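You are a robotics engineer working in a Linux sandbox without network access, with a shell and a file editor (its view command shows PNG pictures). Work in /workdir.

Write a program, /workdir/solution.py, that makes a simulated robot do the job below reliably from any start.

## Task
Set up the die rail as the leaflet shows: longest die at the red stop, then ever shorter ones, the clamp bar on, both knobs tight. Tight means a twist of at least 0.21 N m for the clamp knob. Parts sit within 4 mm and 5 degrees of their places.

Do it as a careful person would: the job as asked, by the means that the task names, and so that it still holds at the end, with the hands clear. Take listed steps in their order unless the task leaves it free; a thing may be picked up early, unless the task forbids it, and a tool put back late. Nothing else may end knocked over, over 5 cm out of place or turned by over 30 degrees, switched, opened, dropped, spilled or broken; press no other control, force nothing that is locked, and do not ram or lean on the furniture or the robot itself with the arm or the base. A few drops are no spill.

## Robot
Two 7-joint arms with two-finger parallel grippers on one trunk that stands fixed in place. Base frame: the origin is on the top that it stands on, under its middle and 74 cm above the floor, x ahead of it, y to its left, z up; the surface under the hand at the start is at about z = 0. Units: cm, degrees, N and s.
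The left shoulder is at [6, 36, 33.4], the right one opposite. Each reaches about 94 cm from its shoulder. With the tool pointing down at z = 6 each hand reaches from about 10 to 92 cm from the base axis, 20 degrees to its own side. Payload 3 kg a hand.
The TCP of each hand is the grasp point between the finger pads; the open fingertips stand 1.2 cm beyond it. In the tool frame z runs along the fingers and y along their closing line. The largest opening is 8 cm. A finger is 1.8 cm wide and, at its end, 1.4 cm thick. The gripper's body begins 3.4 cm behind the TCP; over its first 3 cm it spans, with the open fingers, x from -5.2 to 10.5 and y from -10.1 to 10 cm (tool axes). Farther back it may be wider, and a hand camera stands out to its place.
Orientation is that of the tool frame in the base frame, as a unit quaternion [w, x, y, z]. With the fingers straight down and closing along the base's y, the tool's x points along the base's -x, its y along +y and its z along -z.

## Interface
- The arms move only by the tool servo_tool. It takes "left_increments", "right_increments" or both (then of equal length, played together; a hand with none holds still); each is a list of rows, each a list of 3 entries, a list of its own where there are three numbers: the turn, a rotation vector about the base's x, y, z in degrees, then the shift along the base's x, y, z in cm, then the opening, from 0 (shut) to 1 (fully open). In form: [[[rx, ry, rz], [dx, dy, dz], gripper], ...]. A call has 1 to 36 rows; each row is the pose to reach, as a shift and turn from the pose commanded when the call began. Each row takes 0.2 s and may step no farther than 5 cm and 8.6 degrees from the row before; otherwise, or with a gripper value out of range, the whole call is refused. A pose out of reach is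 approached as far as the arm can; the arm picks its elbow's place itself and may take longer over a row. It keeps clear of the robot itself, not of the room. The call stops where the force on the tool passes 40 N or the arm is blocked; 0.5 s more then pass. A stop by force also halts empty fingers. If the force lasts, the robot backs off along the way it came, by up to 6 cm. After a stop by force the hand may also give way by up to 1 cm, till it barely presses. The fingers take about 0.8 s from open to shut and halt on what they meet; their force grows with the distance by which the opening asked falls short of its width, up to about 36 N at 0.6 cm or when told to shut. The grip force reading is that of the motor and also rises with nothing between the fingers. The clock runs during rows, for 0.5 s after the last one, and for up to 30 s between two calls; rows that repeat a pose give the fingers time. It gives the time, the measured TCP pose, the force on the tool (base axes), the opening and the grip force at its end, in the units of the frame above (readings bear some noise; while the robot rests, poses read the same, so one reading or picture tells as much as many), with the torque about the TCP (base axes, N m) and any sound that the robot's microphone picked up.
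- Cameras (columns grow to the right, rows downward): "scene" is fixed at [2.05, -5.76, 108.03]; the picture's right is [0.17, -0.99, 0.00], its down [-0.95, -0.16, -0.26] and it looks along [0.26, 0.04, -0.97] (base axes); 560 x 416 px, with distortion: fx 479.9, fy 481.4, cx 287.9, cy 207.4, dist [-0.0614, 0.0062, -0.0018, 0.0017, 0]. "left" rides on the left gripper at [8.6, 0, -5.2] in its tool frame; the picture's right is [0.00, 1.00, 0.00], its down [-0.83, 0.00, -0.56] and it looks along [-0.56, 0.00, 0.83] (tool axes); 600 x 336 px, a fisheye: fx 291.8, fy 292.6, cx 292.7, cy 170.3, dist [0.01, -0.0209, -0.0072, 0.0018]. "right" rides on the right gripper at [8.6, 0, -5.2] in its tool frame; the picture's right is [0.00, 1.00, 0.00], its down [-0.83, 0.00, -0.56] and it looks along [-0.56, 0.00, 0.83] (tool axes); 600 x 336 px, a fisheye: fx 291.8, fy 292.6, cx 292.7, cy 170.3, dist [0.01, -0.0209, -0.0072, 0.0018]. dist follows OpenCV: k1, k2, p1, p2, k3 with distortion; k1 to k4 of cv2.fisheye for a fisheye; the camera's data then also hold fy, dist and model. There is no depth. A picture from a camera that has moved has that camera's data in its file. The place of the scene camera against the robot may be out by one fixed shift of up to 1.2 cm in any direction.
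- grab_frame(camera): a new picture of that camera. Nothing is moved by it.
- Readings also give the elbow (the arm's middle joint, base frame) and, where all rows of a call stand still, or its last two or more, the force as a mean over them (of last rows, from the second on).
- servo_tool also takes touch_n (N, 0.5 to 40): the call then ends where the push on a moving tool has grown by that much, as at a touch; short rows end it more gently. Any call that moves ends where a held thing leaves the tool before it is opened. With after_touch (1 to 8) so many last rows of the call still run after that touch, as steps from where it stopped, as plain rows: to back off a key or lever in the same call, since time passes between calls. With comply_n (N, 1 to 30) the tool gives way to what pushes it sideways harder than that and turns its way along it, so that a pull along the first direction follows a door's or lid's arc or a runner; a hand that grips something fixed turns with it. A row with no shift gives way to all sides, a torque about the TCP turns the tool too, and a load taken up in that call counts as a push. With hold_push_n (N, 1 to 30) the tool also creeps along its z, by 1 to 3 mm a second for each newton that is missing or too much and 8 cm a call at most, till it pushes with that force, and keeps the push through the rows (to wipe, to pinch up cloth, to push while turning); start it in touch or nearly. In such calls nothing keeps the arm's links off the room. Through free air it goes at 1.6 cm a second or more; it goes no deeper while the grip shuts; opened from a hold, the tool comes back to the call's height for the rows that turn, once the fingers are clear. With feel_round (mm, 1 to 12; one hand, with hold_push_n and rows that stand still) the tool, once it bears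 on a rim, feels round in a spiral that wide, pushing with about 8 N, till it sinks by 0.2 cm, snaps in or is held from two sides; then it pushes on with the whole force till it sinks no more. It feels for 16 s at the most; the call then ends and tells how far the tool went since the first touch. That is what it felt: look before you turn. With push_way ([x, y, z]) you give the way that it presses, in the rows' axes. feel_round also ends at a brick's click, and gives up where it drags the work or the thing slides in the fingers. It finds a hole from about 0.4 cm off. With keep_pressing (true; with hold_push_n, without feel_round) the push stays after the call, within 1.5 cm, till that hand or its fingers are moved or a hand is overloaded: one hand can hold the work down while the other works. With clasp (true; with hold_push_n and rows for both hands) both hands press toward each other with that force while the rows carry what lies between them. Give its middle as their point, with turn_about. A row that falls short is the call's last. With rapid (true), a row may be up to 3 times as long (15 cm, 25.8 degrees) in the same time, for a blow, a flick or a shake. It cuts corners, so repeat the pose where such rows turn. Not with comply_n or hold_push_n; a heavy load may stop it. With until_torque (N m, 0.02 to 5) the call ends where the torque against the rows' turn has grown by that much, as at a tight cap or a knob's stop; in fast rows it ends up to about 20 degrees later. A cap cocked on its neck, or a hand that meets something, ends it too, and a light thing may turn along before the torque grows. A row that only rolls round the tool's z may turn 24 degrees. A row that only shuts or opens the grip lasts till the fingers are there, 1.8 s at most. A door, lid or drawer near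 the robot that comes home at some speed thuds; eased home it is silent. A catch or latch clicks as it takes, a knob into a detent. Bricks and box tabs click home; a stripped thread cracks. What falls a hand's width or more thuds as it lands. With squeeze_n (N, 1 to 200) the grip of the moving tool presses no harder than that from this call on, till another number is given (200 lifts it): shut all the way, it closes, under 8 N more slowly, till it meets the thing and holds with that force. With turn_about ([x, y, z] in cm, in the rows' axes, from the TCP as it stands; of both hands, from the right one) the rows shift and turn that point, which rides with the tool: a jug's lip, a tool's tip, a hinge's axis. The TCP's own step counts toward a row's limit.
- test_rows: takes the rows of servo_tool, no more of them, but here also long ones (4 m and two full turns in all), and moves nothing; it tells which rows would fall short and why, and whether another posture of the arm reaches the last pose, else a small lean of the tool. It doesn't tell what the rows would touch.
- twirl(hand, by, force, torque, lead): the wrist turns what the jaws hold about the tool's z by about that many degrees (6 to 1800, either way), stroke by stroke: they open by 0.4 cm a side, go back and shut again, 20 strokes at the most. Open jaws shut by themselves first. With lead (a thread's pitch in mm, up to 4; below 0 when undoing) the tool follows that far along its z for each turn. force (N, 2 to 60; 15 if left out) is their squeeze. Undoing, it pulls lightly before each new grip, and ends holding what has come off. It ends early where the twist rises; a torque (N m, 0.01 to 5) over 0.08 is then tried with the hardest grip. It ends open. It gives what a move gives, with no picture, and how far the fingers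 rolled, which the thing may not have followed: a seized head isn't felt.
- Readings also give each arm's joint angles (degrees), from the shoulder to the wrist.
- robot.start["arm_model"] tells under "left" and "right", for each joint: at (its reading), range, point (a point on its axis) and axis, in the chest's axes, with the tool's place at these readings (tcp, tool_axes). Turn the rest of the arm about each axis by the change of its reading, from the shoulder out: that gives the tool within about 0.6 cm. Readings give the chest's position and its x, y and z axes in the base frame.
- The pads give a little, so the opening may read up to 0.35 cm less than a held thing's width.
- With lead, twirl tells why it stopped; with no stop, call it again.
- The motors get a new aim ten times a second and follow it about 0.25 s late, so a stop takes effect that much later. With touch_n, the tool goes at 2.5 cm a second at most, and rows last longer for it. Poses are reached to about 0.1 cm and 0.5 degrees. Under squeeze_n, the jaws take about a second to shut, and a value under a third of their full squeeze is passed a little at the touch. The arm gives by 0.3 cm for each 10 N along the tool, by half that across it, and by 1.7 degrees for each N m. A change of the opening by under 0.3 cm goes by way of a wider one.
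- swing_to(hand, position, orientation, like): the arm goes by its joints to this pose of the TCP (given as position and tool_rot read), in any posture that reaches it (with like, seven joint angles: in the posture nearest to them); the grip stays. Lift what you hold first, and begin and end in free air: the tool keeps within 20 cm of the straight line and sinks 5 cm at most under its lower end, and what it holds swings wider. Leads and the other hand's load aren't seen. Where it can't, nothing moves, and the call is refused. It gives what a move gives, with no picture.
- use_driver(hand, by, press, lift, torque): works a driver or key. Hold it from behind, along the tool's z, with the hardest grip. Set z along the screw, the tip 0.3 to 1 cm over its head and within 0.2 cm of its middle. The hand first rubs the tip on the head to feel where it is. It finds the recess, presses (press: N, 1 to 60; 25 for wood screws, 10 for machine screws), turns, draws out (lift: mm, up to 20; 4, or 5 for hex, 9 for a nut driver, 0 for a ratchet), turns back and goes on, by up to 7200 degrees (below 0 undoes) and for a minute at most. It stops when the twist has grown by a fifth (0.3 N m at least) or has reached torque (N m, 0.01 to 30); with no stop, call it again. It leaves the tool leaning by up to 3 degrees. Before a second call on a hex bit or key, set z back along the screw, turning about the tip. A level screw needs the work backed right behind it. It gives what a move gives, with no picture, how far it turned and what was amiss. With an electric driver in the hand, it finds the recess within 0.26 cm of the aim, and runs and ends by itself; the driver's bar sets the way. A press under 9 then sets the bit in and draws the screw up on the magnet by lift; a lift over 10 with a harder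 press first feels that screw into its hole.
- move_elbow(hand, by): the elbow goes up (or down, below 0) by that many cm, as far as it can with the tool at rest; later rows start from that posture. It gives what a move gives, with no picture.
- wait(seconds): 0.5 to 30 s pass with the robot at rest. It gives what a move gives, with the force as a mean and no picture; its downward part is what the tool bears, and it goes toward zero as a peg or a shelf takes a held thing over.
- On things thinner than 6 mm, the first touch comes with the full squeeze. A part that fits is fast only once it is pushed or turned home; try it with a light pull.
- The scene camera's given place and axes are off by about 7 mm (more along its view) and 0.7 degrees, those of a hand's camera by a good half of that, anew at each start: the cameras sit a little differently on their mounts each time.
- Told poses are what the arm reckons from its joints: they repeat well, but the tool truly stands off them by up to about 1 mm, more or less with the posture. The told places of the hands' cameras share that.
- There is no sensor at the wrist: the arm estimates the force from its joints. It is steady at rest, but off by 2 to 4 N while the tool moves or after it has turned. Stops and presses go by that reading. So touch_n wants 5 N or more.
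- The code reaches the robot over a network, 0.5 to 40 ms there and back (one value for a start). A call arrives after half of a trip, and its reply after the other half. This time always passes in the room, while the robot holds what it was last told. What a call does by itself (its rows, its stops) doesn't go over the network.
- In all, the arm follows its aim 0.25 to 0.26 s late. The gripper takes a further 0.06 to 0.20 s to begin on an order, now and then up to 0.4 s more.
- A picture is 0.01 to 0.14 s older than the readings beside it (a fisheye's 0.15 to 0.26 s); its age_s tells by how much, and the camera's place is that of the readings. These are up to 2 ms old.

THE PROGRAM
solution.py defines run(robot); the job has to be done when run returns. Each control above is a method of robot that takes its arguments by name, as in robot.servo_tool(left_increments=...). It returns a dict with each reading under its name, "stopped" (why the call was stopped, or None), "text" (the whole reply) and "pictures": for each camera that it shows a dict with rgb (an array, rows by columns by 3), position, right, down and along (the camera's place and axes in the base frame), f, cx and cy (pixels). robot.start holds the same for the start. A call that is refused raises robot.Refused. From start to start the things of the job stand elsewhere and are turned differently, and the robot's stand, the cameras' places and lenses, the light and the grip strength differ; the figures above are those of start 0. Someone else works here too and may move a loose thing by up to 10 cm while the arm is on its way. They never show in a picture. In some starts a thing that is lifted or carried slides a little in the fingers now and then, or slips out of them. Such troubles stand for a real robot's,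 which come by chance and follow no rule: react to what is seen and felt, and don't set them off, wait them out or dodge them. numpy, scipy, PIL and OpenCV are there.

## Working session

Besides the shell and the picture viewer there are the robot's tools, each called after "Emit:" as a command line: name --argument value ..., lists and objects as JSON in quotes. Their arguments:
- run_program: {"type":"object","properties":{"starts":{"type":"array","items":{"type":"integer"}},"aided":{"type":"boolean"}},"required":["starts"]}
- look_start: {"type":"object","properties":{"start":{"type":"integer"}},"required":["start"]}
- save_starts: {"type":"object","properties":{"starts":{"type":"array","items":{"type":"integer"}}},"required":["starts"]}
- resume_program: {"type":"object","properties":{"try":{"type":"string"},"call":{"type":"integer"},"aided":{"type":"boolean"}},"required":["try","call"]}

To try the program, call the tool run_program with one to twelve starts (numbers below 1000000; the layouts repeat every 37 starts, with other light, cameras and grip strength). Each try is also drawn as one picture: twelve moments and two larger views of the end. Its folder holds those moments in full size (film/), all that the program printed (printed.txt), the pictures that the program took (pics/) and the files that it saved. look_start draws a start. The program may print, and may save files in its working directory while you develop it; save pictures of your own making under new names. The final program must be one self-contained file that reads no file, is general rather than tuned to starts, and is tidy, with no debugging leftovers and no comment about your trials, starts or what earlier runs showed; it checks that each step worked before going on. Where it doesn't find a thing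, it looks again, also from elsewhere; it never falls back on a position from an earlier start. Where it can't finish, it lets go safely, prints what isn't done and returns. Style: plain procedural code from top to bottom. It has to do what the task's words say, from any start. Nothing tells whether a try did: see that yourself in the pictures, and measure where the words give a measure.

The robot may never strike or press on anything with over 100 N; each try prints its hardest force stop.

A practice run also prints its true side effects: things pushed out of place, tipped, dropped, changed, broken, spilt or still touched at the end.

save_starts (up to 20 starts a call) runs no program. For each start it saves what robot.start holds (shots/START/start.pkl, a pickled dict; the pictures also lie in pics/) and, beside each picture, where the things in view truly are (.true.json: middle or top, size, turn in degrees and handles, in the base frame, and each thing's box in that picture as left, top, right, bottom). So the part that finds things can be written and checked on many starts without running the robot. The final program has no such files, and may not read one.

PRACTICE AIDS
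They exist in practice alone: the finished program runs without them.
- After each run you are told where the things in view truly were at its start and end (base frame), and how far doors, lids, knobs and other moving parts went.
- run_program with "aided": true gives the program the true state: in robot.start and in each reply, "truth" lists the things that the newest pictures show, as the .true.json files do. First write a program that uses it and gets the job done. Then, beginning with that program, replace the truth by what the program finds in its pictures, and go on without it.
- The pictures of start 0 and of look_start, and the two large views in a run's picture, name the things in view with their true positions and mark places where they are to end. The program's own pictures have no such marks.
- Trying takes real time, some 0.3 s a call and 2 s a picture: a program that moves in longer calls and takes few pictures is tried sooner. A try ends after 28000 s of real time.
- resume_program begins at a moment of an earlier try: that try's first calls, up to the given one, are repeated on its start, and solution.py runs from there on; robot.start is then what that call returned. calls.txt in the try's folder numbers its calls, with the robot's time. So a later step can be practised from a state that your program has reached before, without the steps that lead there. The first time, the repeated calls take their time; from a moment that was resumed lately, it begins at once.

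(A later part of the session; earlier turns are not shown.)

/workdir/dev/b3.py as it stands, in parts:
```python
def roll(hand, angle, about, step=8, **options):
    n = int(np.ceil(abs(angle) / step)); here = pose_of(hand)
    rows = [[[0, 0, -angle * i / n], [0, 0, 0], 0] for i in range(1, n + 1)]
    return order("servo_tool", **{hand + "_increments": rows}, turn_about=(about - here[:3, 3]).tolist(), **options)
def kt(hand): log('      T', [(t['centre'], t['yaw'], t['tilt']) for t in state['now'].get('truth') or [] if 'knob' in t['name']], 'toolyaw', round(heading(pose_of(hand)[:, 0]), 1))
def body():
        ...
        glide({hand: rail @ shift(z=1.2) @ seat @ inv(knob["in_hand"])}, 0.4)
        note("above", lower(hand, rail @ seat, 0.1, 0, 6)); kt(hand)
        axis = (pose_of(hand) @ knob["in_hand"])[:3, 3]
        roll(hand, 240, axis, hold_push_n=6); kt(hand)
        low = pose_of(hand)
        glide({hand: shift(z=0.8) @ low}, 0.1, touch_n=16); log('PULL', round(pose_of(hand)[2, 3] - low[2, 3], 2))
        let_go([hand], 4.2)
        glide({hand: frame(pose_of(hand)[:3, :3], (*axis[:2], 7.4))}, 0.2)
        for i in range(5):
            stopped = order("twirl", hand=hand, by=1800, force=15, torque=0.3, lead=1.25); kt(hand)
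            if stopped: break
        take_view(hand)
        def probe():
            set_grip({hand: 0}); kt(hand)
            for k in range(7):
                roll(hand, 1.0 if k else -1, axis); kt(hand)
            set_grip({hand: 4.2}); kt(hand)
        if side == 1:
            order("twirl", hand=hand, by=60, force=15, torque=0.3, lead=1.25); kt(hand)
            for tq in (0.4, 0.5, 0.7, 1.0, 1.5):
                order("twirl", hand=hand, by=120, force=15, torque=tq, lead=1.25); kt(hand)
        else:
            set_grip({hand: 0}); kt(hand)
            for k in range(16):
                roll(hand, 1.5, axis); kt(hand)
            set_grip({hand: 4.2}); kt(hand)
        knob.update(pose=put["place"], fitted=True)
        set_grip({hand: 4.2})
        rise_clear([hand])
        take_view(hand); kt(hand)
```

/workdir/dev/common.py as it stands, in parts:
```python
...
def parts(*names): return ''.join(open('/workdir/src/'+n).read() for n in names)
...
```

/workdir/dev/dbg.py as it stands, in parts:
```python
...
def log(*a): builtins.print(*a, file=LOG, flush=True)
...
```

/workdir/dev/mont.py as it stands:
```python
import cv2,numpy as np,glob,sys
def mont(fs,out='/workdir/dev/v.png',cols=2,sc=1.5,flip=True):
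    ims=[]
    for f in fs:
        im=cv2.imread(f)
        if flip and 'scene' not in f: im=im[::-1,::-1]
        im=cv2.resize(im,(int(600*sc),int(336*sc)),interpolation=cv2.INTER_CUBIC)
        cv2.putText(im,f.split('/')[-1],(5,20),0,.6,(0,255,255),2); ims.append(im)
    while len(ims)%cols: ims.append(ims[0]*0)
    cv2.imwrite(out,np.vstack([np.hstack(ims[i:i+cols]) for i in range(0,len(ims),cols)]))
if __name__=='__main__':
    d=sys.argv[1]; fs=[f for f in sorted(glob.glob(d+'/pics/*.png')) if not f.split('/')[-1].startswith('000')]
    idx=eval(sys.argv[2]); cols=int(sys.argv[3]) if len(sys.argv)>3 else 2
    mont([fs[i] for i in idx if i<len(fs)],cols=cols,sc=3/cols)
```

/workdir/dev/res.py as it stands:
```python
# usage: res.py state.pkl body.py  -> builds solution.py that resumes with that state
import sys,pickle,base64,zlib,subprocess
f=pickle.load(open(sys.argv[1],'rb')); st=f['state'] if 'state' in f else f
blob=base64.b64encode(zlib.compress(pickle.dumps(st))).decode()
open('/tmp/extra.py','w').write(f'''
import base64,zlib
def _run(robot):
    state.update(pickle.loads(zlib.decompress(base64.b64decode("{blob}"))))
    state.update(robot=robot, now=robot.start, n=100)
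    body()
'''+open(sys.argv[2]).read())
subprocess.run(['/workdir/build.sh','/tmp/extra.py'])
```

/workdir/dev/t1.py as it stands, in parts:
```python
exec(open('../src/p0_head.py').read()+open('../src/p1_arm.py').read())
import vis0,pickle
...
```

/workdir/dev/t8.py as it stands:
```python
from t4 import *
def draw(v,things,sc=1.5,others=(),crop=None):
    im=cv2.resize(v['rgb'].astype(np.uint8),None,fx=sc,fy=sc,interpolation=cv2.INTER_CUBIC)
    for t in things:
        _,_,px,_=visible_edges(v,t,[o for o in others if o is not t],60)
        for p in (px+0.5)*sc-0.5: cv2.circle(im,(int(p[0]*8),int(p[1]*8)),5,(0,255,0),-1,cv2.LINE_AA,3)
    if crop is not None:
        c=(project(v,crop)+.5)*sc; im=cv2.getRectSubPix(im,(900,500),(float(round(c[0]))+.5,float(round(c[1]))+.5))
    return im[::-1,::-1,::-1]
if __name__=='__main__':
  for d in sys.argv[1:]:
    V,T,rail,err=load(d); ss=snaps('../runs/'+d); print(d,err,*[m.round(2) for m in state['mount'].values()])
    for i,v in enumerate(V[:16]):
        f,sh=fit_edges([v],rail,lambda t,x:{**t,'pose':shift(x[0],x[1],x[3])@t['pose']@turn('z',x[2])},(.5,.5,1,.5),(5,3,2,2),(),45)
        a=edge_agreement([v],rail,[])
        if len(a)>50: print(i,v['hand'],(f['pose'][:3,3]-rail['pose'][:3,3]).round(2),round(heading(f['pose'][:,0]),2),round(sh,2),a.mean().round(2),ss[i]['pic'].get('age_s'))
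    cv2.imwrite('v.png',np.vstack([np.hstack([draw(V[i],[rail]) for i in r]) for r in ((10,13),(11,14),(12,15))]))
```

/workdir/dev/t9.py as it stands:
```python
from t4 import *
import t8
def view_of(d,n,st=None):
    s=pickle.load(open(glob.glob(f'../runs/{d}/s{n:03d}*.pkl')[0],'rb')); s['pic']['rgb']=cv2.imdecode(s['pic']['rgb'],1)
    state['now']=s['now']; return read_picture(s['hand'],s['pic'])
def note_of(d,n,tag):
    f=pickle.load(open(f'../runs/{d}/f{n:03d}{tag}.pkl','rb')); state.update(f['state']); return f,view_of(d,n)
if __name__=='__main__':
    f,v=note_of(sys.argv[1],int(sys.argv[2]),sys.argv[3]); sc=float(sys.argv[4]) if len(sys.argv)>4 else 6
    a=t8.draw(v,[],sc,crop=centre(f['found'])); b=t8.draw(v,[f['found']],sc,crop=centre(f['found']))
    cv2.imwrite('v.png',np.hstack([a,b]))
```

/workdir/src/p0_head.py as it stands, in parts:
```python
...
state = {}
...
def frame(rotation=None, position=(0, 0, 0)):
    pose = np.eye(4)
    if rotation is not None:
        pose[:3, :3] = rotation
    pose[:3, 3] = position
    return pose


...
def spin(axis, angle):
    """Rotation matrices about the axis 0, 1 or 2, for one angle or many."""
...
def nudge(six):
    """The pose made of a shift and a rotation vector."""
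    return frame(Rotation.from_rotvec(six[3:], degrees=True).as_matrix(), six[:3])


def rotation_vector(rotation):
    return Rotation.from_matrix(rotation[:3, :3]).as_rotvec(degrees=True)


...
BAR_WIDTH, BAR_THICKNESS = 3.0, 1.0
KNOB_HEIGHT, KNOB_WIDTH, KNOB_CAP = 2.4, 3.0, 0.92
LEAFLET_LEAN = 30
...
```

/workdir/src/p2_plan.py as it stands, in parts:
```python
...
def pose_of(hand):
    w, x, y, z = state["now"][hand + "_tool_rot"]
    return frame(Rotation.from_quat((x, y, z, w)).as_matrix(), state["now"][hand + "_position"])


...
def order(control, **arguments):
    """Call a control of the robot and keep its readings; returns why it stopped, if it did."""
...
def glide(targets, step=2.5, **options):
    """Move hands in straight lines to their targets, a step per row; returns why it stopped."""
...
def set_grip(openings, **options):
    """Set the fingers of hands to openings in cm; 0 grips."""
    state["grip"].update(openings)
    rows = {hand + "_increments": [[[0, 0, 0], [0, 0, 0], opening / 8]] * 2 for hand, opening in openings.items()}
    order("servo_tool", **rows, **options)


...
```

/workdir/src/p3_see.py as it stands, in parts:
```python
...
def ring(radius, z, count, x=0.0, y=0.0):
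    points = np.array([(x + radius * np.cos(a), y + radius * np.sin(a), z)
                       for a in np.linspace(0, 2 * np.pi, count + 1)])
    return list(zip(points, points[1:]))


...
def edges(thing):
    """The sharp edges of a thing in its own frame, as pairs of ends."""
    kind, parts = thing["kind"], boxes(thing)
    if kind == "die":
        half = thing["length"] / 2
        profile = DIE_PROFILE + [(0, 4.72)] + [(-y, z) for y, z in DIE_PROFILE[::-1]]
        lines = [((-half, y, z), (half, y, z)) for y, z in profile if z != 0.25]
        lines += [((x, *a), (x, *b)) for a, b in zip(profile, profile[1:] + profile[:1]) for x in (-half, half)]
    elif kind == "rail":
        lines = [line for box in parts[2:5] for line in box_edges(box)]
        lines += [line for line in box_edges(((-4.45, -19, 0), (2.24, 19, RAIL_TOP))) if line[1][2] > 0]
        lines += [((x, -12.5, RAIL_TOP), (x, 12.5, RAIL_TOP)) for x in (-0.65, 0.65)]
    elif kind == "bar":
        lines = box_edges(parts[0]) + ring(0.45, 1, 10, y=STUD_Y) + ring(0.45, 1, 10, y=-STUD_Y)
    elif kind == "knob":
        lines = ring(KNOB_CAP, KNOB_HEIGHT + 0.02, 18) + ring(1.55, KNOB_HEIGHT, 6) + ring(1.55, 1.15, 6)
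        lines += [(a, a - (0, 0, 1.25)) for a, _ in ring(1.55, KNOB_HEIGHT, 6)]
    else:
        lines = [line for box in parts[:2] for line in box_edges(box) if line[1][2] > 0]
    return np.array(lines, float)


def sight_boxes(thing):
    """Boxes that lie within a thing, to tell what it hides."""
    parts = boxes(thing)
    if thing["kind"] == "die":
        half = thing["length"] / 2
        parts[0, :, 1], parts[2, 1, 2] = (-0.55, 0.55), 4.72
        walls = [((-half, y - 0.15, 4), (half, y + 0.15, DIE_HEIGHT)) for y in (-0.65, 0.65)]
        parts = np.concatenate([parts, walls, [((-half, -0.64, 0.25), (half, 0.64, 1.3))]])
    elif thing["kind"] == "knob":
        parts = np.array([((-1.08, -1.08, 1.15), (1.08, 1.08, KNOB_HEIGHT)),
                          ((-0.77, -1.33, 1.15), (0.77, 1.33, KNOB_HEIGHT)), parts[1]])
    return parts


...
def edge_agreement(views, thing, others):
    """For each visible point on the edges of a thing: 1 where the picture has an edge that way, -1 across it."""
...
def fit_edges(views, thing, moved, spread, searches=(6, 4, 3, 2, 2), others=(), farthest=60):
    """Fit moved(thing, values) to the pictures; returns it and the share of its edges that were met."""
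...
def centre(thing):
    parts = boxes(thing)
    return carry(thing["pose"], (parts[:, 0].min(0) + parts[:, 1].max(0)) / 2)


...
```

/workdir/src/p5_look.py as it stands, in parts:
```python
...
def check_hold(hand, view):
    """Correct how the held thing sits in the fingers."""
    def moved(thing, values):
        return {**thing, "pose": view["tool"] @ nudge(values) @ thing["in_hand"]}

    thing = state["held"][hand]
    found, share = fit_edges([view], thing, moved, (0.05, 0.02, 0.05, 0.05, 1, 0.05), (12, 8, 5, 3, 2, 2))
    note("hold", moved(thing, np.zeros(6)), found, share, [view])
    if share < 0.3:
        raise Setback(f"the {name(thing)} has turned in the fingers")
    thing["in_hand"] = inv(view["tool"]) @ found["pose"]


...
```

```bash
cd /workdir/dev; grep '^hold\|^locate' ../runs/015_start21/log.txt | cut -c1-200; ls ../runs/015_start21/f*hold.pkl; python3 t9.py 015_start21 $(ls ../runs/015_start21/f*hold.pkl | tail -1 | sed 's/.*\/f//; s/hold.pkl//') hold 5
```

```text
locate s101 knob moved [ 0.06 -0.16  0.  ] [ 0.  0. -1.] share 0.79 at [42.37 13.5   1.2 ] 0.2 | err [-0.03 -0.1   0.  ] -60.0 0
hold s102 knob moved [0.03 0.02 0.1 ] [-0.   0.1  0. ] share 0.61 at [31.52 16.46 12.14] 89.9 | err [ 0.02  0.06 -0.06] 29.0 0
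hold s103 knob moved [-0.01  0.01  0.01] [-0.  -0.1  0. ] share 0.58 at [31.55 16.47  8.17] 90.3 | err [-0.05  0.07 -0.13] 29.0 0
locate s106 knob moved [0.13 0.17 0.  ] [ 0.   0.  -1.1] share 0.91 at [47.73 -3.7   1.2 ] 47.7 | err [-0.07  0.1   0.  ] -131.0 0
hold s107 knob moved [0.07 0.03 0.1 ] [ 0.  -0.1 -0. ] share 0.29 at [ 31.46 -16.52  12.12] 89.7 | err [-0.04 -0.02 -0.08] -89.0 0
../runs/015_start21/f102hold.pkl
../runs/015_start21/f103hold.pkl
../runs/015_start21/f107hold.pkl
```

View /workdir/dev/v.png

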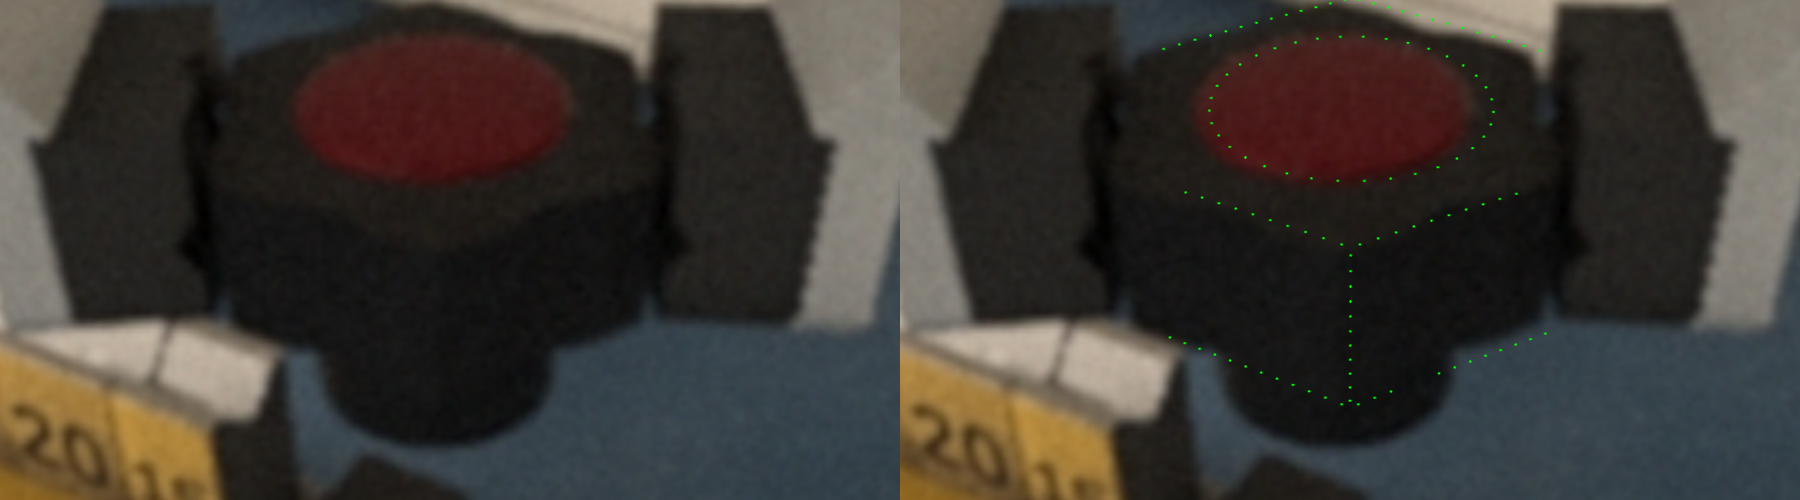

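```bash
cd /workdir/dev; ls ../runs/015_start21/pics | tail -12; python3 mont.py ../runs/015_start21 "[-1,-2,-3,-5]" 2
```

```text
339_right.json
339_right.png
342_right.json
342_right.png
356_right.json
356_right.png
369_right.json
369_right.png
374_left.json
374_left.png
382_left.json
382_left.png
```

View /workdir/dev/v.png

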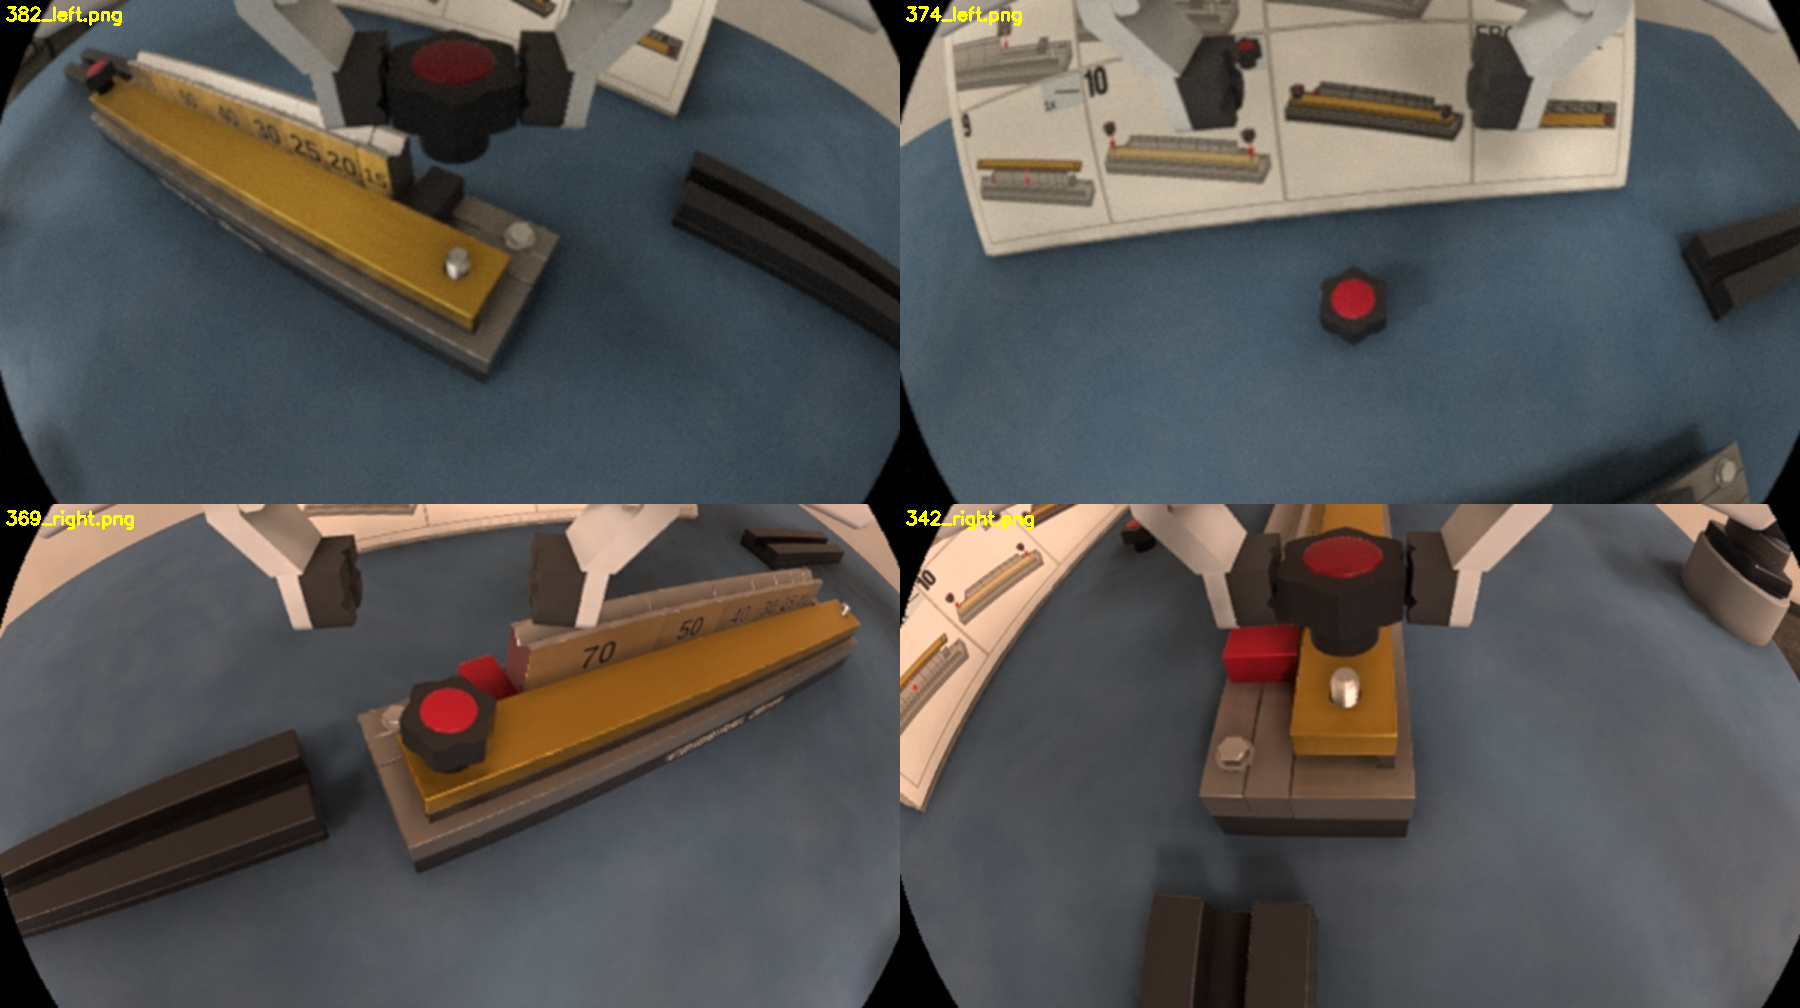

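```bash
cd /workdir; python3 - <<'E'
import re
p='src/p3_see.py'; s=open(p).read()
s=s.replace('''        lines = ring(KNOB_CAP, KNOB_HEIGHT + 0.02, 18) + ring(1.55, KNOB_HEIGHT, 6) + ring(1.55, 1.15, 6)
        lines += [(a, a - (0, 0, 1.25)) for a, _ in ring(1.55, KNOB_HEIGHT, 6)]
''','''        lines = ring(KNOB_CAP, KNOB_HEIGHT + 0.02, 36) + ring(KNOB_BOSS, 0, 36)
''')
s=s.replace('''        parts = np.array([((-1.08, -1.08, 1.15), (1.08, 1.08, KNOB_HEIGHT)),
                          ((-0.77, -1.33, 1.15), (0.77, 1.33, KNOB_HEIGHT)), parts[1]])
''','''        parts = np.array([((-x * r, -y * r, low), (x * r, y * r, high))
                          for r, low, high in ((1.5, 1.15, KNOB_HEIGHT), (KNOB_BOSS, 0, 1.15))
                          for x, y in ((0.92, 0.38), (0.7, 0.7), (0.38, 0.92))])
''')
open(p,'w').write(s)
p='src/p0_head.py'; s=open(p).read()
s=s.replace('KNOB_HEIGHT, KNOB_WIDTH, KNOB_CAP = 2.4, 3.0, 0.92','KNOB_HEIGHT, KNOB_WIDTH, KNOB_CAP, KNOB_BOSS = 2.4, 3.1, 0.92, 0.85')
open(p,'w').write(s)
E
cd dev; cat > t10.py <<'E'
from t9 import *
ims=[]
for d,n in (('015_start21',107),('015_start21',102),('015_start21',103),('014_start21',108),('013_start21',110),('013_start21',103)):
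    f,v=note_of(d,n,'hold'); th=f['thing']; ih=inv(v['tool'])@th['pose']; ih[1,3]=0
    def moved(t,x): return {**t,'pose':v['tool']@nudge(x)@ih}
    found,sh=fit_edges([v],th,moved,(0.05,0.02,0.05,0.05,1,0.05),(12,8,5,3,2,2))
    dd=inv(v['tool'])@found['pose']@inv(ih); print(d,n,round(sh,2),dd[:3,3].round(2),rotation_vector(dd).round(1),edge_agreement([v],found,[]).mean().round(2))
    ims.append(t8.draw(v,[found],5,crop=centre(found))[:,150:750])
cv2.imwrite('v.png',np.vstack([np.hstack(ims[:3]),np.hstack(ims[3:])]))
E
python3 t10.py
```

```text
015_start21 107 0.34 [0.03 0.03 0.07] [-0.  -0.1  0. ] 0.68
015_start21 102 0.84 [0.01 0.   0.09] [-0.  -0.6 -0. ] 0.91
015_start21 103 0.78 [-0.04 -0.    0.01] [ 0.  -0.7  0. ] 0.91
014_start21 108 0.73 [-0.01  0.03  0.03] [-0.  -0.7 -0. ] 0.82
013_start21 110 0.63 [0.03 0.02 0.08] [-0.  -0.8  0. ] 0.86
013_start21 103 0.82 [-0.05  0.    0.  ] [-0.  -0.5 -0. ] 0.89
```

View /workdir/dev/v.png

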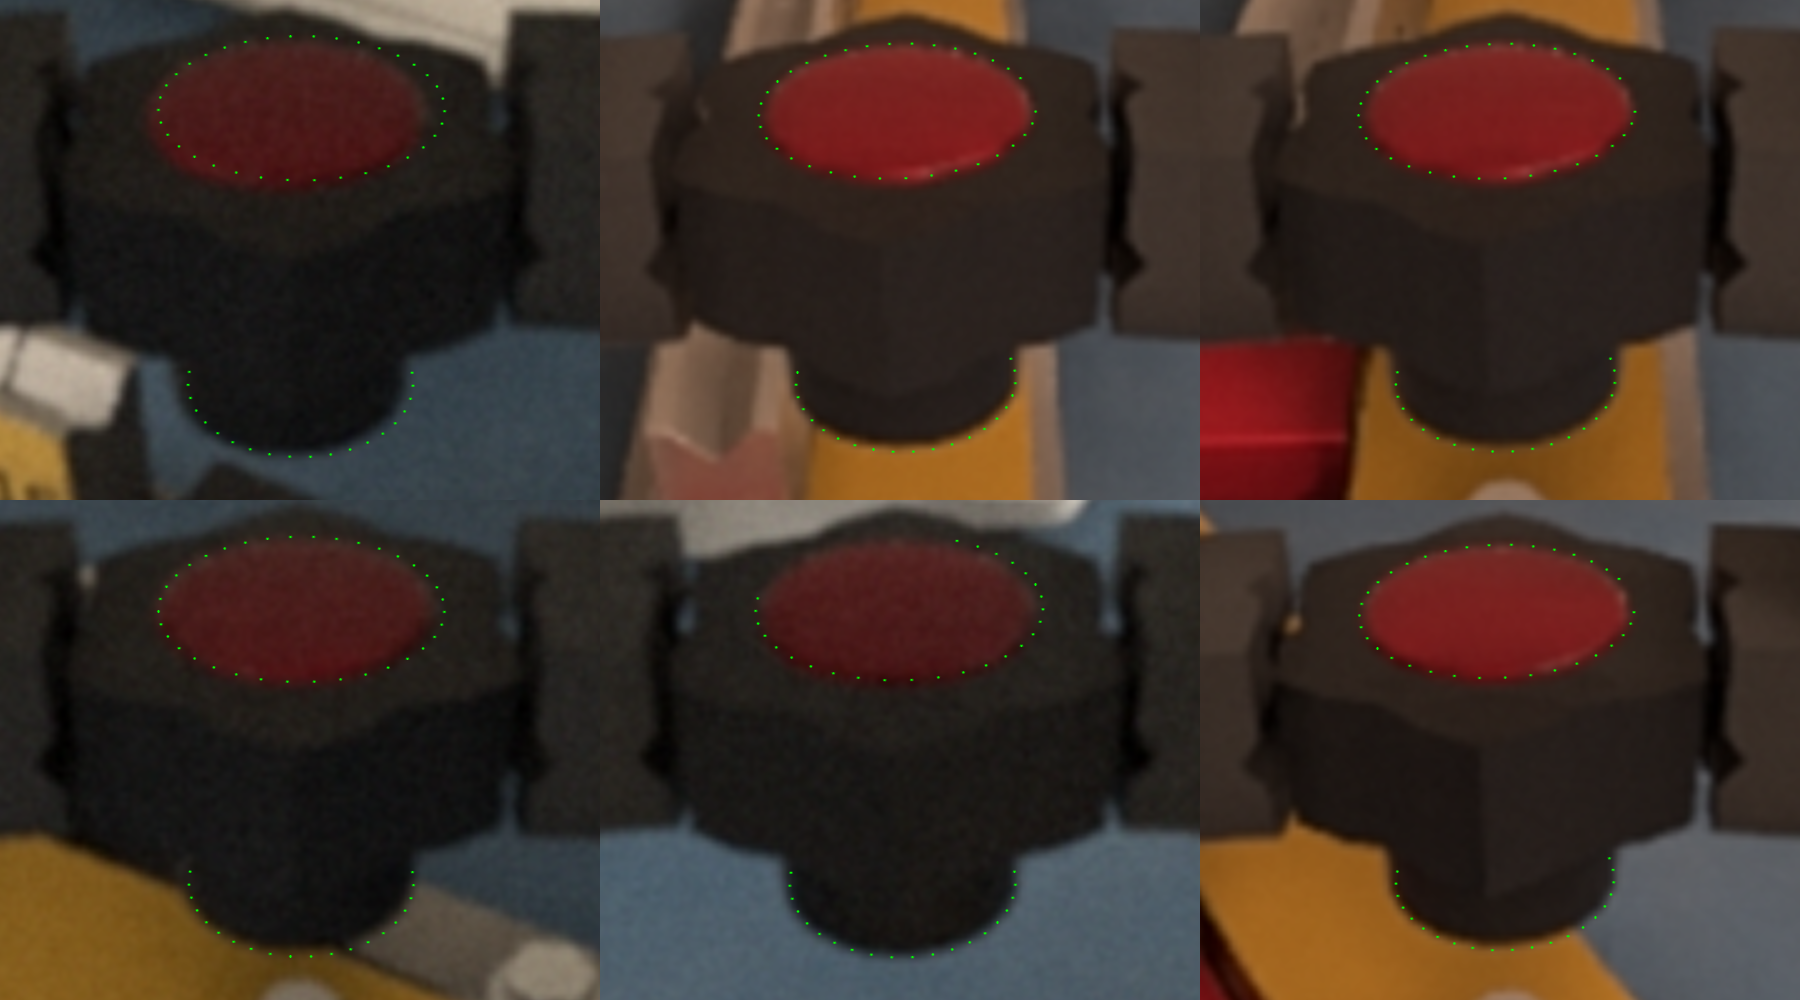

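```bash
cd /workdir; sed -i 's/ring(KNOB_BOSS, 0, 36)/ring(KNOB_BOSS, 0.06, 36)/' src/p3_see.py; sed -i 's/2.4, 3.1, 0.92, 0.85/2.4, 3.1, 0.9, 0.85/' src/p0_head.py; sed -i 's/(0.05, 0.02, 0.05, 0.05, 1, 0.05)/(0.06, 0.05, 0.06, 0.05, 1, 0.05)/' src/p5_look.py dev/t10.py; (cd dev; python3 t10.py)
python3 - <<'E'
s=open('/workdir/dev/b3.py').read()
a=s.index("        for i in range(5):\n            stopped"); b=s.index('        knob.update(pose=put["place"], fitted=True)')
s=s[:a]+'''        if side == 1:
            left = 1850
            while left > 10:
                order("twirl", hand=hand, by=min(left, 1800), force=15, torque=0.3, lead=1.25); kt(hand)
                left -= state['now'].get('fingers rolled', 900)
            log({k: v for k, v in state['now'].items() if not k.startswith(('left', 'right', 'pict', 'truth', 'text', 'arm_m'))})
            roll(hand, -100, axis) if False else None
            here = pose_of(hand); glide({hand: frame(spin(2, 120) @ here[:3, :3], (*axis[:2], 6.95))}); kt(hand)
            set_grip({hand: 0}); kt(hand)
            for k in range(30):
                roll(hand, 4, axis, 2); kt(hand)
                if state['now'][hand + '_moment'][2] > 0.9: break
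            set_grip({hand: 4.2}); kt(hand)
        else:
            for i in range(5):
                stopped = order("twirl", hand=hand, by=1800, force=40, torque=0.4, lead=1.25); kt(hand)
                if stopped: break
            order("twirl", hand=hand, by=60, force=40, torque=0.4, lead=1.25); kt(hand)
            set_grip({hand: 0}); kt(hand)
            for k in range(16):
                roll(hand, -2, axis, 1); kt(hand)
            for k in range(3):
                roll(hand, 60, axis, 2, until_torque=0.5); kt(hand)
'''+s[b:]
open('/workdir/dev/b3.py','w').write(s)
E
python3 dev/res.py runs/012_start21/f053locate.pkl dev/b3.py
```

```text
015_start21 107 0.29 [0.05 0.03 0.07] [-0. -0.  0.] 0.7
015_start21 102 0.93 [0.04 0.   0.08] [-0.  -0.5 -0. ] 0.91
015_start21 103 0.91 [-0.01 -0.01 -0.  ] [-0.  -0.6  0. ] 0.92
014_start21 108 0.88 [0.01 0.04 0.02] [-0.  -0.6 -0. ] 0.82
013_start21 110 0.87 [0.06 0.02 0.1 ] [-0.  -0.4  0. ] 0.88
013_start21 103 0.96 [-0.01  0.01 -0.01] [-0.  -0.4 -0. ] 0.91
```

Emit:
resume_program --try "012_start21" --call 288 --aided true

```text
start 21: the program ran to its end; ended at 880 s after 110 calls; force stops 0; side effects: none; picture: runs/016_start21/film.png
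truly, at the start (base frame, cm): seventy millimetre die middle [26.6, 40.0, 2.6], turned -67.0 degrees; fifty millimetre die middle [34.9, -27.9, 2.6], turned -151.0 degrees; forty millimetre die middle [23.5, 28.5, 2.6], turned 31.0 degrees; thirty millimetre die middle [28.2, -36.4, 2.6], turned 50.0 degrees; twenty five millimetre die middle [27.8, -21.9, 2.6], turned -61.0 degrees; twenty millimetre die middle [27.4, 49.0, 2.6], turned 59.0 degrees; fifteen millimetre die middle [45.0, -39.4, 3.6], turned -90.0 degrees; clamp bar middle [18.6, 2.3, 0.5], turned -88.0 degrees; clamp knob middle [42.4, 13.6, 1.2], turned -60.0 degrees; clamp knob middle [47.8, -3.8, 1.2], turned -131.0 degrees; die leaflet middle [63.9, -2.1, 13.3], turned -94.0 degrees; die holder middle [35.0, 33.5, 1.1], turned -90.0 degrees; die holder middle [45.0, -35.6, 1.1], turned -90.0 degrees
truly, at the end (base frame, cm): seventy millimetre die middle [34.0, 9.1, 4.4], turned 90.0 degrees; fifty millimetre die middle [34.0, 3.1, 4.4], turned 90.0 degrees; forty millimetre die middle [34.0, -1.4, 4.4], turned 90.0 degrees; thirty millimetre die middle [34.0, -4.9, 4.4], turned 90.0 degrees; twenty five millimetre die middle [34.0, -7.6, 4.4], turned -90.0 degrees; twenty millimetre die middle [34.0, -9.9, 4.4], turned -90.0 degrees; fifteen millimetre die middle [34.0, -11.7, 4.4], turned 90.0 degrees; clamp bar middle [31.6, 0.0, 4.3], turned -90.0 degrees; clamp knob middle [31.6, 16.5, 6.0], turned 15.0 degrees; clamp knob middle [31.6, -16.5, 6.0], turned -93.0 degrees; die holder middle [45.0, -35.6, 1.1], turned -90.0 degrees; die leaflet middle [63.9, -2.1, 13.3], turned -94.0 degrees
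```

```bash
cd /workdir; cut -c1-430 runs/016_start21/log.txt | sed "s/'turn_about': \[[^]]*\],\? \?//; s/J\[[^]]*\]//; s/, 'lead': 1.25//; s/(\[47.8, -3.8, 1.2\], -131.0, 0)//; s/servo_tool//; s/31.6, -\?16.5, //g" | grep -v 'swing_to\|^locate\|^hold\|^rail' | awk '/ABOVE/{p=1} /PLAN/{p=0} p' | awk '/^      T/{printf "%s\n",$0; next}{printf "%s",$0}' | tr -s ' '
```

```text
ABOVE 0.7190562073286744 T [([6.7], 22.0, 0), ] toolyaw 89.8
 . 473.7 {'hold_push_n': 6} r [31.64, 16.5, 7.56] F[-0.6, 1.5, 5.4] M[-0.24, 0.24, 0.15] w2.94 T [([6.7], 142.0, 0), ] toolyaw -150.3
 . 476.0 {'touch_n': 16} r [31.64, 16.5, 7.56] F[0.3, 0.1, -0.3] M[-0.01, 0.0, -0.03] w2.94 stopped in row 9 (right hand): TOUCHPULL 0.0 . 477.1 r [31.64, 16.5, 7.56] F[0.1, 0.0, -0.6] M[-0.06, -0.05, 0.02] w4.22 . 478.3 r [31.59, 16.39, 7.47] F[0.3, -0.3, -0.2] M[-0.02, 0.09, 0.08] w4.22 . twirl 542.9 {'by': 1800, 'force': 15, 'torque': 0.3} r [31.6, 16.45, 7.04] F[-2.2, 1.3, -2.9] M[0.26, 0.44, 0.16] w4.54 None fingers rolled: 1000.0 strokes: 7 T [([6.3], -138.0, 0), ] toolyaw 109.0
 . twirl 605.7 {'by': 850.0, 'force': 15, 'torque': 0.3} r [31.62, 16.47, 6.79] F[-1.4, -0.2, -3.2] M[0.29, 0.13, -0.04] w4.54 None fingers rolled: 850.0 strokes: 6 T [([6.0], 91.0, 0), ] toolyaw 158.2
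{'stopped': None, 'time_s': 605.7, 'chest position': [0.0, -0.0, 33.4], 'chest axes': [[1.0, 0.0, 0.0], [0.0, 1.0, 0.0], [0.0, 0.0, 1.0]], 'taken': '', 'stopped in row 7 (right hand)': "the force on the tool changed by as much as was asked; the commanded pose now lies on the row's line, as far along as the tool got", 'stopped in row 9 (right hand)': "the force on the tool changed by as much as was asked; the commanded pose now . 610.4 r [31.58, 16.36, 7.01] F[1.9, -1.4, 1.0] M[0.17, 0.0, -0.25] w4.24 T [([6.0], 91.0, 0), ] toolyaw -81.7
 . 611.8 r [31.6, 16.36, 7.0] F[3.0, -0.9, 1.2] M[0.06, -0.01, -0.29] w3.11 T [([6.0], 90.0, 0), ] toolyaw -81.8
 . 612.7 {} r [31.6, 16.36, 7.0] F[1.0, -1.0, 1.0] M[0.05, -0.18, -0.22] w3.11 T [([6.0], 87.0, 0), ] toolyaw -85.5
 . 613.6 {} r [31.59, 16.36, 7.0] F[-0.2, -0.9, 1.3] M[-0.03, -0.22, -0.28] w3.11 T [([6.0], 83.0, 0), ] toolyaw -89.5
 . 614.5 {} r [31.58, 16.36, 7.0] F[0.9, -0.6, 0.1] M[-0.02, -0.14, -0.21] w3.11 T [([6.0], 78.0, 0), ] toolyaw -93.6
 . 615.5 {} r [31.57, 16.36, 6.99] F[0.2, 0.2, 0.5] M[-0.03, -0.1, -0.07] w3.11 T [([6.0], 75.0, 0), ] toolyaw -97.3
 . 616.4 {} r [31.57, 16.36, 6.99] F[1.0, -0.3, 0.9] M[0.03, -0.18, -0.08] w3.11 T [([6.0], 70.0, 0), ] toolyaw -101.7
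 . 617.3 {} r [31.56, 16.36, 6.99] F[1.6, -0.7, 1.4] M[0.17, 0.15, -0.06] w3.11 T [([6.0], 67.0, 0), ] toolyaw -105.4
 . 618.2 {} r [31.55, 16.36, 6.99] F[0.8, -0.8, 1.4] M[0.28, 0.13, 0.06] w3.11 T [([6.0], 63.0, 0), ] toolyaw -109.4
 . 619.1 {} r [31.54, 16.37, 6.99] F[0.2, -0.9, 0.4] M[0.15, 0.06, -0.03] w3.11 T [([6.0], 59.0, 0), ] toolyaw -113.3
 . 620.1 {} r [31.54, 16.37, 6.99] F[0.6, -0.6, 0.8] M[0.03, 0.01, -0.08] w3.11 T [([6.0], 55.0, 0), ] toolyaw -117.3
 . 621.0 {} r [31.53, 16.37, 6.99] F[0.1, 0.3, 0.0] M[-0.05, -0.14, -0.02] w3.11 T [([6.0], 51.0, 0), ] toolyaw -121.4
 . 621.9 {} r [31.52, 16.4, 6.97] F[1.0, 0.4, -0.3] M[-0.05, 0.01, 0.11] w3.11 T [([6.0], 47.0, 0), ] toolyaw -125.5
 . 622.8 {} r [31.52, 16.4, 6.97] F[0.9, 1.1, -0.5] M[-0.07, 0.1, 0.14] w3.11 T [([6.0], 43.0, 0), ] toolyaw -129.2
 . 623.8 {} r [31.51, 16.41, 6.96] F[1.5, 1.0, -1.3] M[0.02, 0.13, 0.01] w3.11 T [([6.0], 39.0, 0), ] toolyaw -133.2
 . 624.7 {} r [31.51, 16.41, 6.96] F[0.0, 1.2, -1.5] M[-0.1, -0.22, 0.16] w3.11 T [([6.0], 35.0, 0), ] toolyaw -137.1
 . 625.6 {} r [31.51, 16.42, 6.96] F[-2.4, -1.8, -0.6] M[0.03, -0.01, 0.21] w3.13 T [([6.0], 31.0, 0), ] toolyaw -141.0
 . 626.5 {} r [31.54, 16.45, 6.96] F[-0.5, 1.7, -0.5] M[-0.08, 0.08, 0.25] w3.15 T [([6.0], 29.0, 0), ] toolyaw -145.2
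 . 627.5 {} r [31.51, 16.44, 6.95] F[-0.4, 0.5, -1.1] M[-0.03, -0.05, 0.27] w3.15 T [([6.0], 29.0, 0), ] toolyaw -148.9
 . 628.5 {} r [31.51, 16.44, 6.94] F[-3.2, 1.6, -1.3] M[0.14, -0.03, 0.11] w3.15 T [([6.0], 29.0, 0), ] toolyaw -153.3
 . 629.4 {} r [31.55, 16.45, 6.93] F[-0.7, 3.6, -1.3] M[0.0, 0.11, 0.12] w3.13 T [([6.0], 29.0, 0), ] toolyaw -157.3
 . 630.3 {} r [31.49, 16.46, 6.95] F[-4.0, -0.5, -1.8] M[-0.01, 0.13, 0.04] w3.11 T [([6.0], 29.0, 0), ] toolyaw -161.5
 . 631.3 {} r [31.56, 16.47, 6.94] F[-1.4, 2.3, -2.0] M[0.12, 0.04, -0.05] w3.04 T [([6.0], 28.0, 0), ] toolyaw -165.4
 . 632.2 {} r [31.49, 16.45, 6.98] F[-3.4, 1.7, -0.7] M[0.24, 0.14, -0.03] w2.98 T [([6.0], 28.0, 0), ] toolyaw -169.4
 . 633.1 {} r [31.57, 16.48, 6.96] F[-0.9, 2.1, -1.2] M[0.33, -0.04, 0.19] w2.94 T [([6.0], 28.0, 0), ] toolyaw -173.2
 . 634.0 {} r [31.55, 16.47, 6.96] F[-0.8, 1.8, -0.3] M[0.26, 0.11, 0.37] w2.94 T [([6.0], 26.0, 0), ] toolyaw -176.6
 . 635.0 {} r [31.55, 16.48, 6.95] F[-2.4, 2.2, -0.4] M[0.19, -0.08, 0.46] w2.94 T [([6.0], 22.0, 0), ] toolyaw 179.3
 . 635.9 {} r [31.54, 16.48, 6.95] F[-4.2, 0.6, -0.7] M[0.29, 0.12, 0.6] w2.94 T [([6.0], 19.0, 0), ] toolyaw 175.5
 . 636.8 {} r [31.56, 16.49, 6.95] F[-5.0, 1.7, 0.0] M[0.32, 0.02, 0.74] w2.94 T [([6.0], 16.0, 0), ] toolyaw 171.3
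 . 637.7 {} r [31.58, 16.48, 6.95] F[-4.3, 3.7, -1.1] M[0.07, 0.11, 0.61] w3.0 T [([6.0], 15.0, 0), ] toolyaw 167.4
 . 638.6 {} r [31.59, 16.48, 6.95] F[-4.7, 0.4, 0.5] M[0.18, 0.18, 0.49] w3.07 T [([6.0], 15.0, 0), ] toolyaw 163.1
 . 639.6 {} r [31.66, 16.46, 6.95] F[-2.3, 2.2, -1.2] M[0.08, -0.1, 0.43] w3.11 T [([6.0], 15.0, 0), ] toolyaw 159.3
 . 640.9 r [31.66, 16.45, 6.95] F[-2.5, -0.6, -1.3] M[0.2, -0.04, 0.12] w4.2 T [([6.0], 15.0, 0), ] toolyaw 158.3
 . 641.8 r [31.66, 16.45, 6.95] F[-2.4, -0.7, -1.2] M[0.2, 0.0, 0.15] w4.2 . 643.1 r [31.68, 16.43, 12.26] F[-0.9, -0.2, -2.7] M[0.19, 0.2, -0.13] w4.2 T [([6.0], 15.0, 0), ] toolyaw 158.3
ABOVE 0.703955808550166 T [([6.0], 15.0, 0), ([6.7], -87.0, 0)] toolyaw -150.1
 . 677.3 {'hold_push_n': 6} l [31.6, -16.49, 7.48] F[7.6, 4.1, 5.3] M[-0.26, 0.22, 1.18] w2.94 T [([6.0], 15.0, 0), ([6.7], 37.0, 0)] toolyaw -29.9
 . 679.9 {'touch_n': 16} l [31.6, -16.49, 7.49] F[6.0, -7.9, -1.2] M[-0.1, -0.09, -0.04] w2.94 PULL 0.01 . 681.4 l [31.6, -16.49, 7.48] F[0.4, -0.2, -0.1] M[0.01, -0.09, -0.02] w4.22 . 682.3 l [31.35, -16.21, 7.3] F[0.6, 0.1, -0.3] M[-0.13, 0.02, 0.07] w4.22 . twirl 749.2 {'by': 1800, 'force': 40, 'torque': 0.4} l [31.61, -16.45, 7.1] F[-3.0, -0.5, 5.2] M[-0.04, -0.2, -0.41] w4.54 None fingers rolled: 980.0 strokes: 6 T [([6.0], 15.0, 0), ([6.3], 136.0, 0)] toolyaw -110.9
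 . twirl 815.2 {'by': 1800, 'force': 40, 'torque': 0.4} l [31.57, -16.45, 6.9] F[-1.6, 0.0, 4.6] M[-0.12, 0.11, -0.55] w4.54 None fingers rolled: 900.0 strokes: 6 T [([6.0], 15.0, 0), ([6.0], -44.0, 0)] toolyaw -111.5
 . twirl 839.4 {'by': 1800, 'force': 40, 'torque': 0.4} l [31.6, -16.44, 6.91] F[-1.7, 0.7, 2.0] M[-0.16, -0.08, -0.14] w4.54 the twist at the wrist rose to the torque asked for fingers rolled: 46.0 strokes: 2 stopped: the twist at the wrist rose to the torque asked for T [([6.0], 15.0, 0), ([6.0], -87.0, 0)] toolyaw 70.5
 . twirl 851.8 {'by': 60, 'force': 40, 'torque': 0.4} l [31.61, -16.42, 6.88] F[-1.1, -0.3, 1.4] M[-0.17, -0.08, -0.09] w4.54 the twist at the wrist rose to the torque asked for fingers rolled: 1.0 strokes: 2 stopped: the twist at the wrist rose to the torque asked for T [([6.0], 15.0, 0), ([6.0], -91.0, 0)] toolyaw 66.7
 . 853.1 l [31.61, -16.42, 6.88] F[-1.1, -0.6, 1.5] M[-0.3, -0.08, -0.07] w2.94 T [([6.0], 15.0, 0), ([6.0], -91.0, 0)] toolyaw 66.7
 . 854.1 {} l [31.61, -16.42, 6.88] F[-0.5, -0.5, 1.6] M[0.03, 0.0, -0.42] w2.94 T [([6.0], 15.0, 0), ([6.0], -90.0, 0)] toolyaw 68.2
 . 855.0 {} l [31.61, -16.42, 6.88] F[-1.9, 2.5, 4.9] M[-0.1, 0.23, -0.36] w2.94 T [([6.0], 15.0, 0), ([6.0], -88.0, 0)] toolyaw 70.2
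 . 855.9 {} l [31.61, -16.42, 6.88] F[-1.9, -1.4, 1.2] M[-0.05, -0.17, -0.43] w2.94 T [([6.0], 15.0, 0), ([6.0], -86.0, 0)] toolyaw 72.3
 . 856.9 {} l [31.61, -16.42, 6.88] F[-1.2, -0.4, 1.7] M[-0.39, 0.01, -0.36] w2.94 T [([6.0], 15.0, 0), ([6.0], -84.0, 0)] toolyaw 74.3
 . 857.8 {} l [31.61, -16.42, 6.88] F[-0.6, 0.9, 2.4] M[-0.18, 0.03, -0.59] w2.94 T [([6.0], 15.0, 0), ([6.0], -82.0, 0)] toolyaw 76.4
 . 858.7 {} l [31.61, -16.42, 6.88] F[-0.6, -0.3, 2.5] M[-0.25, 0.06, -0.37] w2.94 T [([6.0], 15.0, 0), ([6.0], -80.0, 0)] toolyaw 78.6
 . 859.6 {} l [31.61, -16.42, 6.88] F[-1.7, 0.0, 2.8] M[-0.16, -0.09, -0.51] w2.94 T [([6.0], 15.0, 0), ([6.0], -78.0, 0)] toolyaw 80.6
 . 860.5 {} l [31.6, -16.42, 6.88] F[-1.9, 0.3, 3.3] M[-0.16, -0.1, -0.34] w2.94 T [([6.0], 15.0, 0), ([6.0], -76.0, 0)] toolyaw 82.6
 . 861.5 {} l [31.6, -16.42, 6.88] F[-0.6, 0.3, 3.4] M[-0.18, -0.11, -0.54] w2.94 T [([6.0], 15.0, 0), ([6.0], -74.0, 0)] toolyaw 84.7
 . 862.4 {} l [31.6, -16.41, 6.88] F[-0.4, -1.3, 3.3] M[-0.03, -0.09, -0.35] w2.94 T [([6.0], 15.0, 0), ([6.0], -72.0, 0)] toolyaw 86.6
 . 863.3 {} l [31.6, -16.42, 6.88] F[-1.9, -0.9, 3.9] M[-0.04, -0.1, -0.3] w2.94 T [([6.0], 15.0, 0), ([6.0], -70.0, 0)] toolyaw 88.5
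 . 864.2 {} l [31.6, -16.42, 6.88] F[-1.8, 0.6, 3.6] M[-0.18, 0.07, -0.17] w2.94 T [([6.0], 15.0, 0), ([6.0], -67.0, 0)] toolyaw 90.6
 . 865.2 {} l [31.6, -16.42, 6.88] F[-2.0, 1.0, 4.5] M[-0.35, 0.01, -0.35] w2.94 T [([6.0], 15.0, 0), ([6.0], -65.0, 0)] toolyaw 92.8
 . 866.1 {} l [31.6, -16.42, 6.88] F[-1.5, 1.4, 4.8] M[-0.25, -0.05, -0.37] w2.94 T [([6.0], 15.0, 0), ([6.0], -64.0, 0)] toolyaw 94.5
 . 867.0 {} l [31.59, -16.42, 6.88] F[-1.2, 1.3, 4.5] M[-0.32, -0.01, -0.4] w2.94 T [([6.0], 15.0, 0), ([6.0], -61.0, 0)] toolyaw 96.6
 . 867.9 {} l [31.59, -16.42, 6.88] F[-1.7, 0.6, 3.9] M[-0.23, 0.02, -0.38] w2.94 T [([6.0], 15.0, 0), ([6.0], -59.0, 0)] toolyaw 98.8
 . 871.3 {'until_torque': 0.5} l [31.6, -16.42, 6.88] F[-1.1, 0.2, -1.5] M[0.09, -0.2, 0.3] w2.94 stopped in row 10 (left hand): the torque grew by the amount T [([6.0], 15.0, 0), ([6.0], -76.0, 0)] toolyaw 81.2
 . 875.1 {'until_torque': 0.5} l [31.62, -16.41, 6.88] F[1.1, 0.5, 0.6] M[-0.41, 0.23, -0.18] w2.94 stopped in row 9 (left hand): the torque grew by the amount T [([6.0], 15.0, 0), ([6.0], -91.0, 0)] toolyaw 65.7
 . 876.1 {'until_torque': 0.5} l [31.62, -16.42, 6.88] F[0.6, 0.0, 0.1] M[0.14, 0.05, -0.14] w2.94 stopped in row 3 (left hand): the torque grew by the amount T [([6.0], 15.0, 0), ([6.0], -93.0, 0)] toolyaw 64.4
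 . 877.2 l [31.62, -16.42, 6.87] F[0.1, 0.4, -0.7] M[-0.04, -0.09, 0.03] w4.22 . 878.5 l [31.64, -16.4, 12.24] F[-0.4, -0.3, -0.7] M[0.07, -0.19, -0.06] w4.22 T [([6.0], 15.0, 0), ([6.0], -93.0, 0)] toolyaw 64.8
real 608 cpu 2 robot 879.5
```

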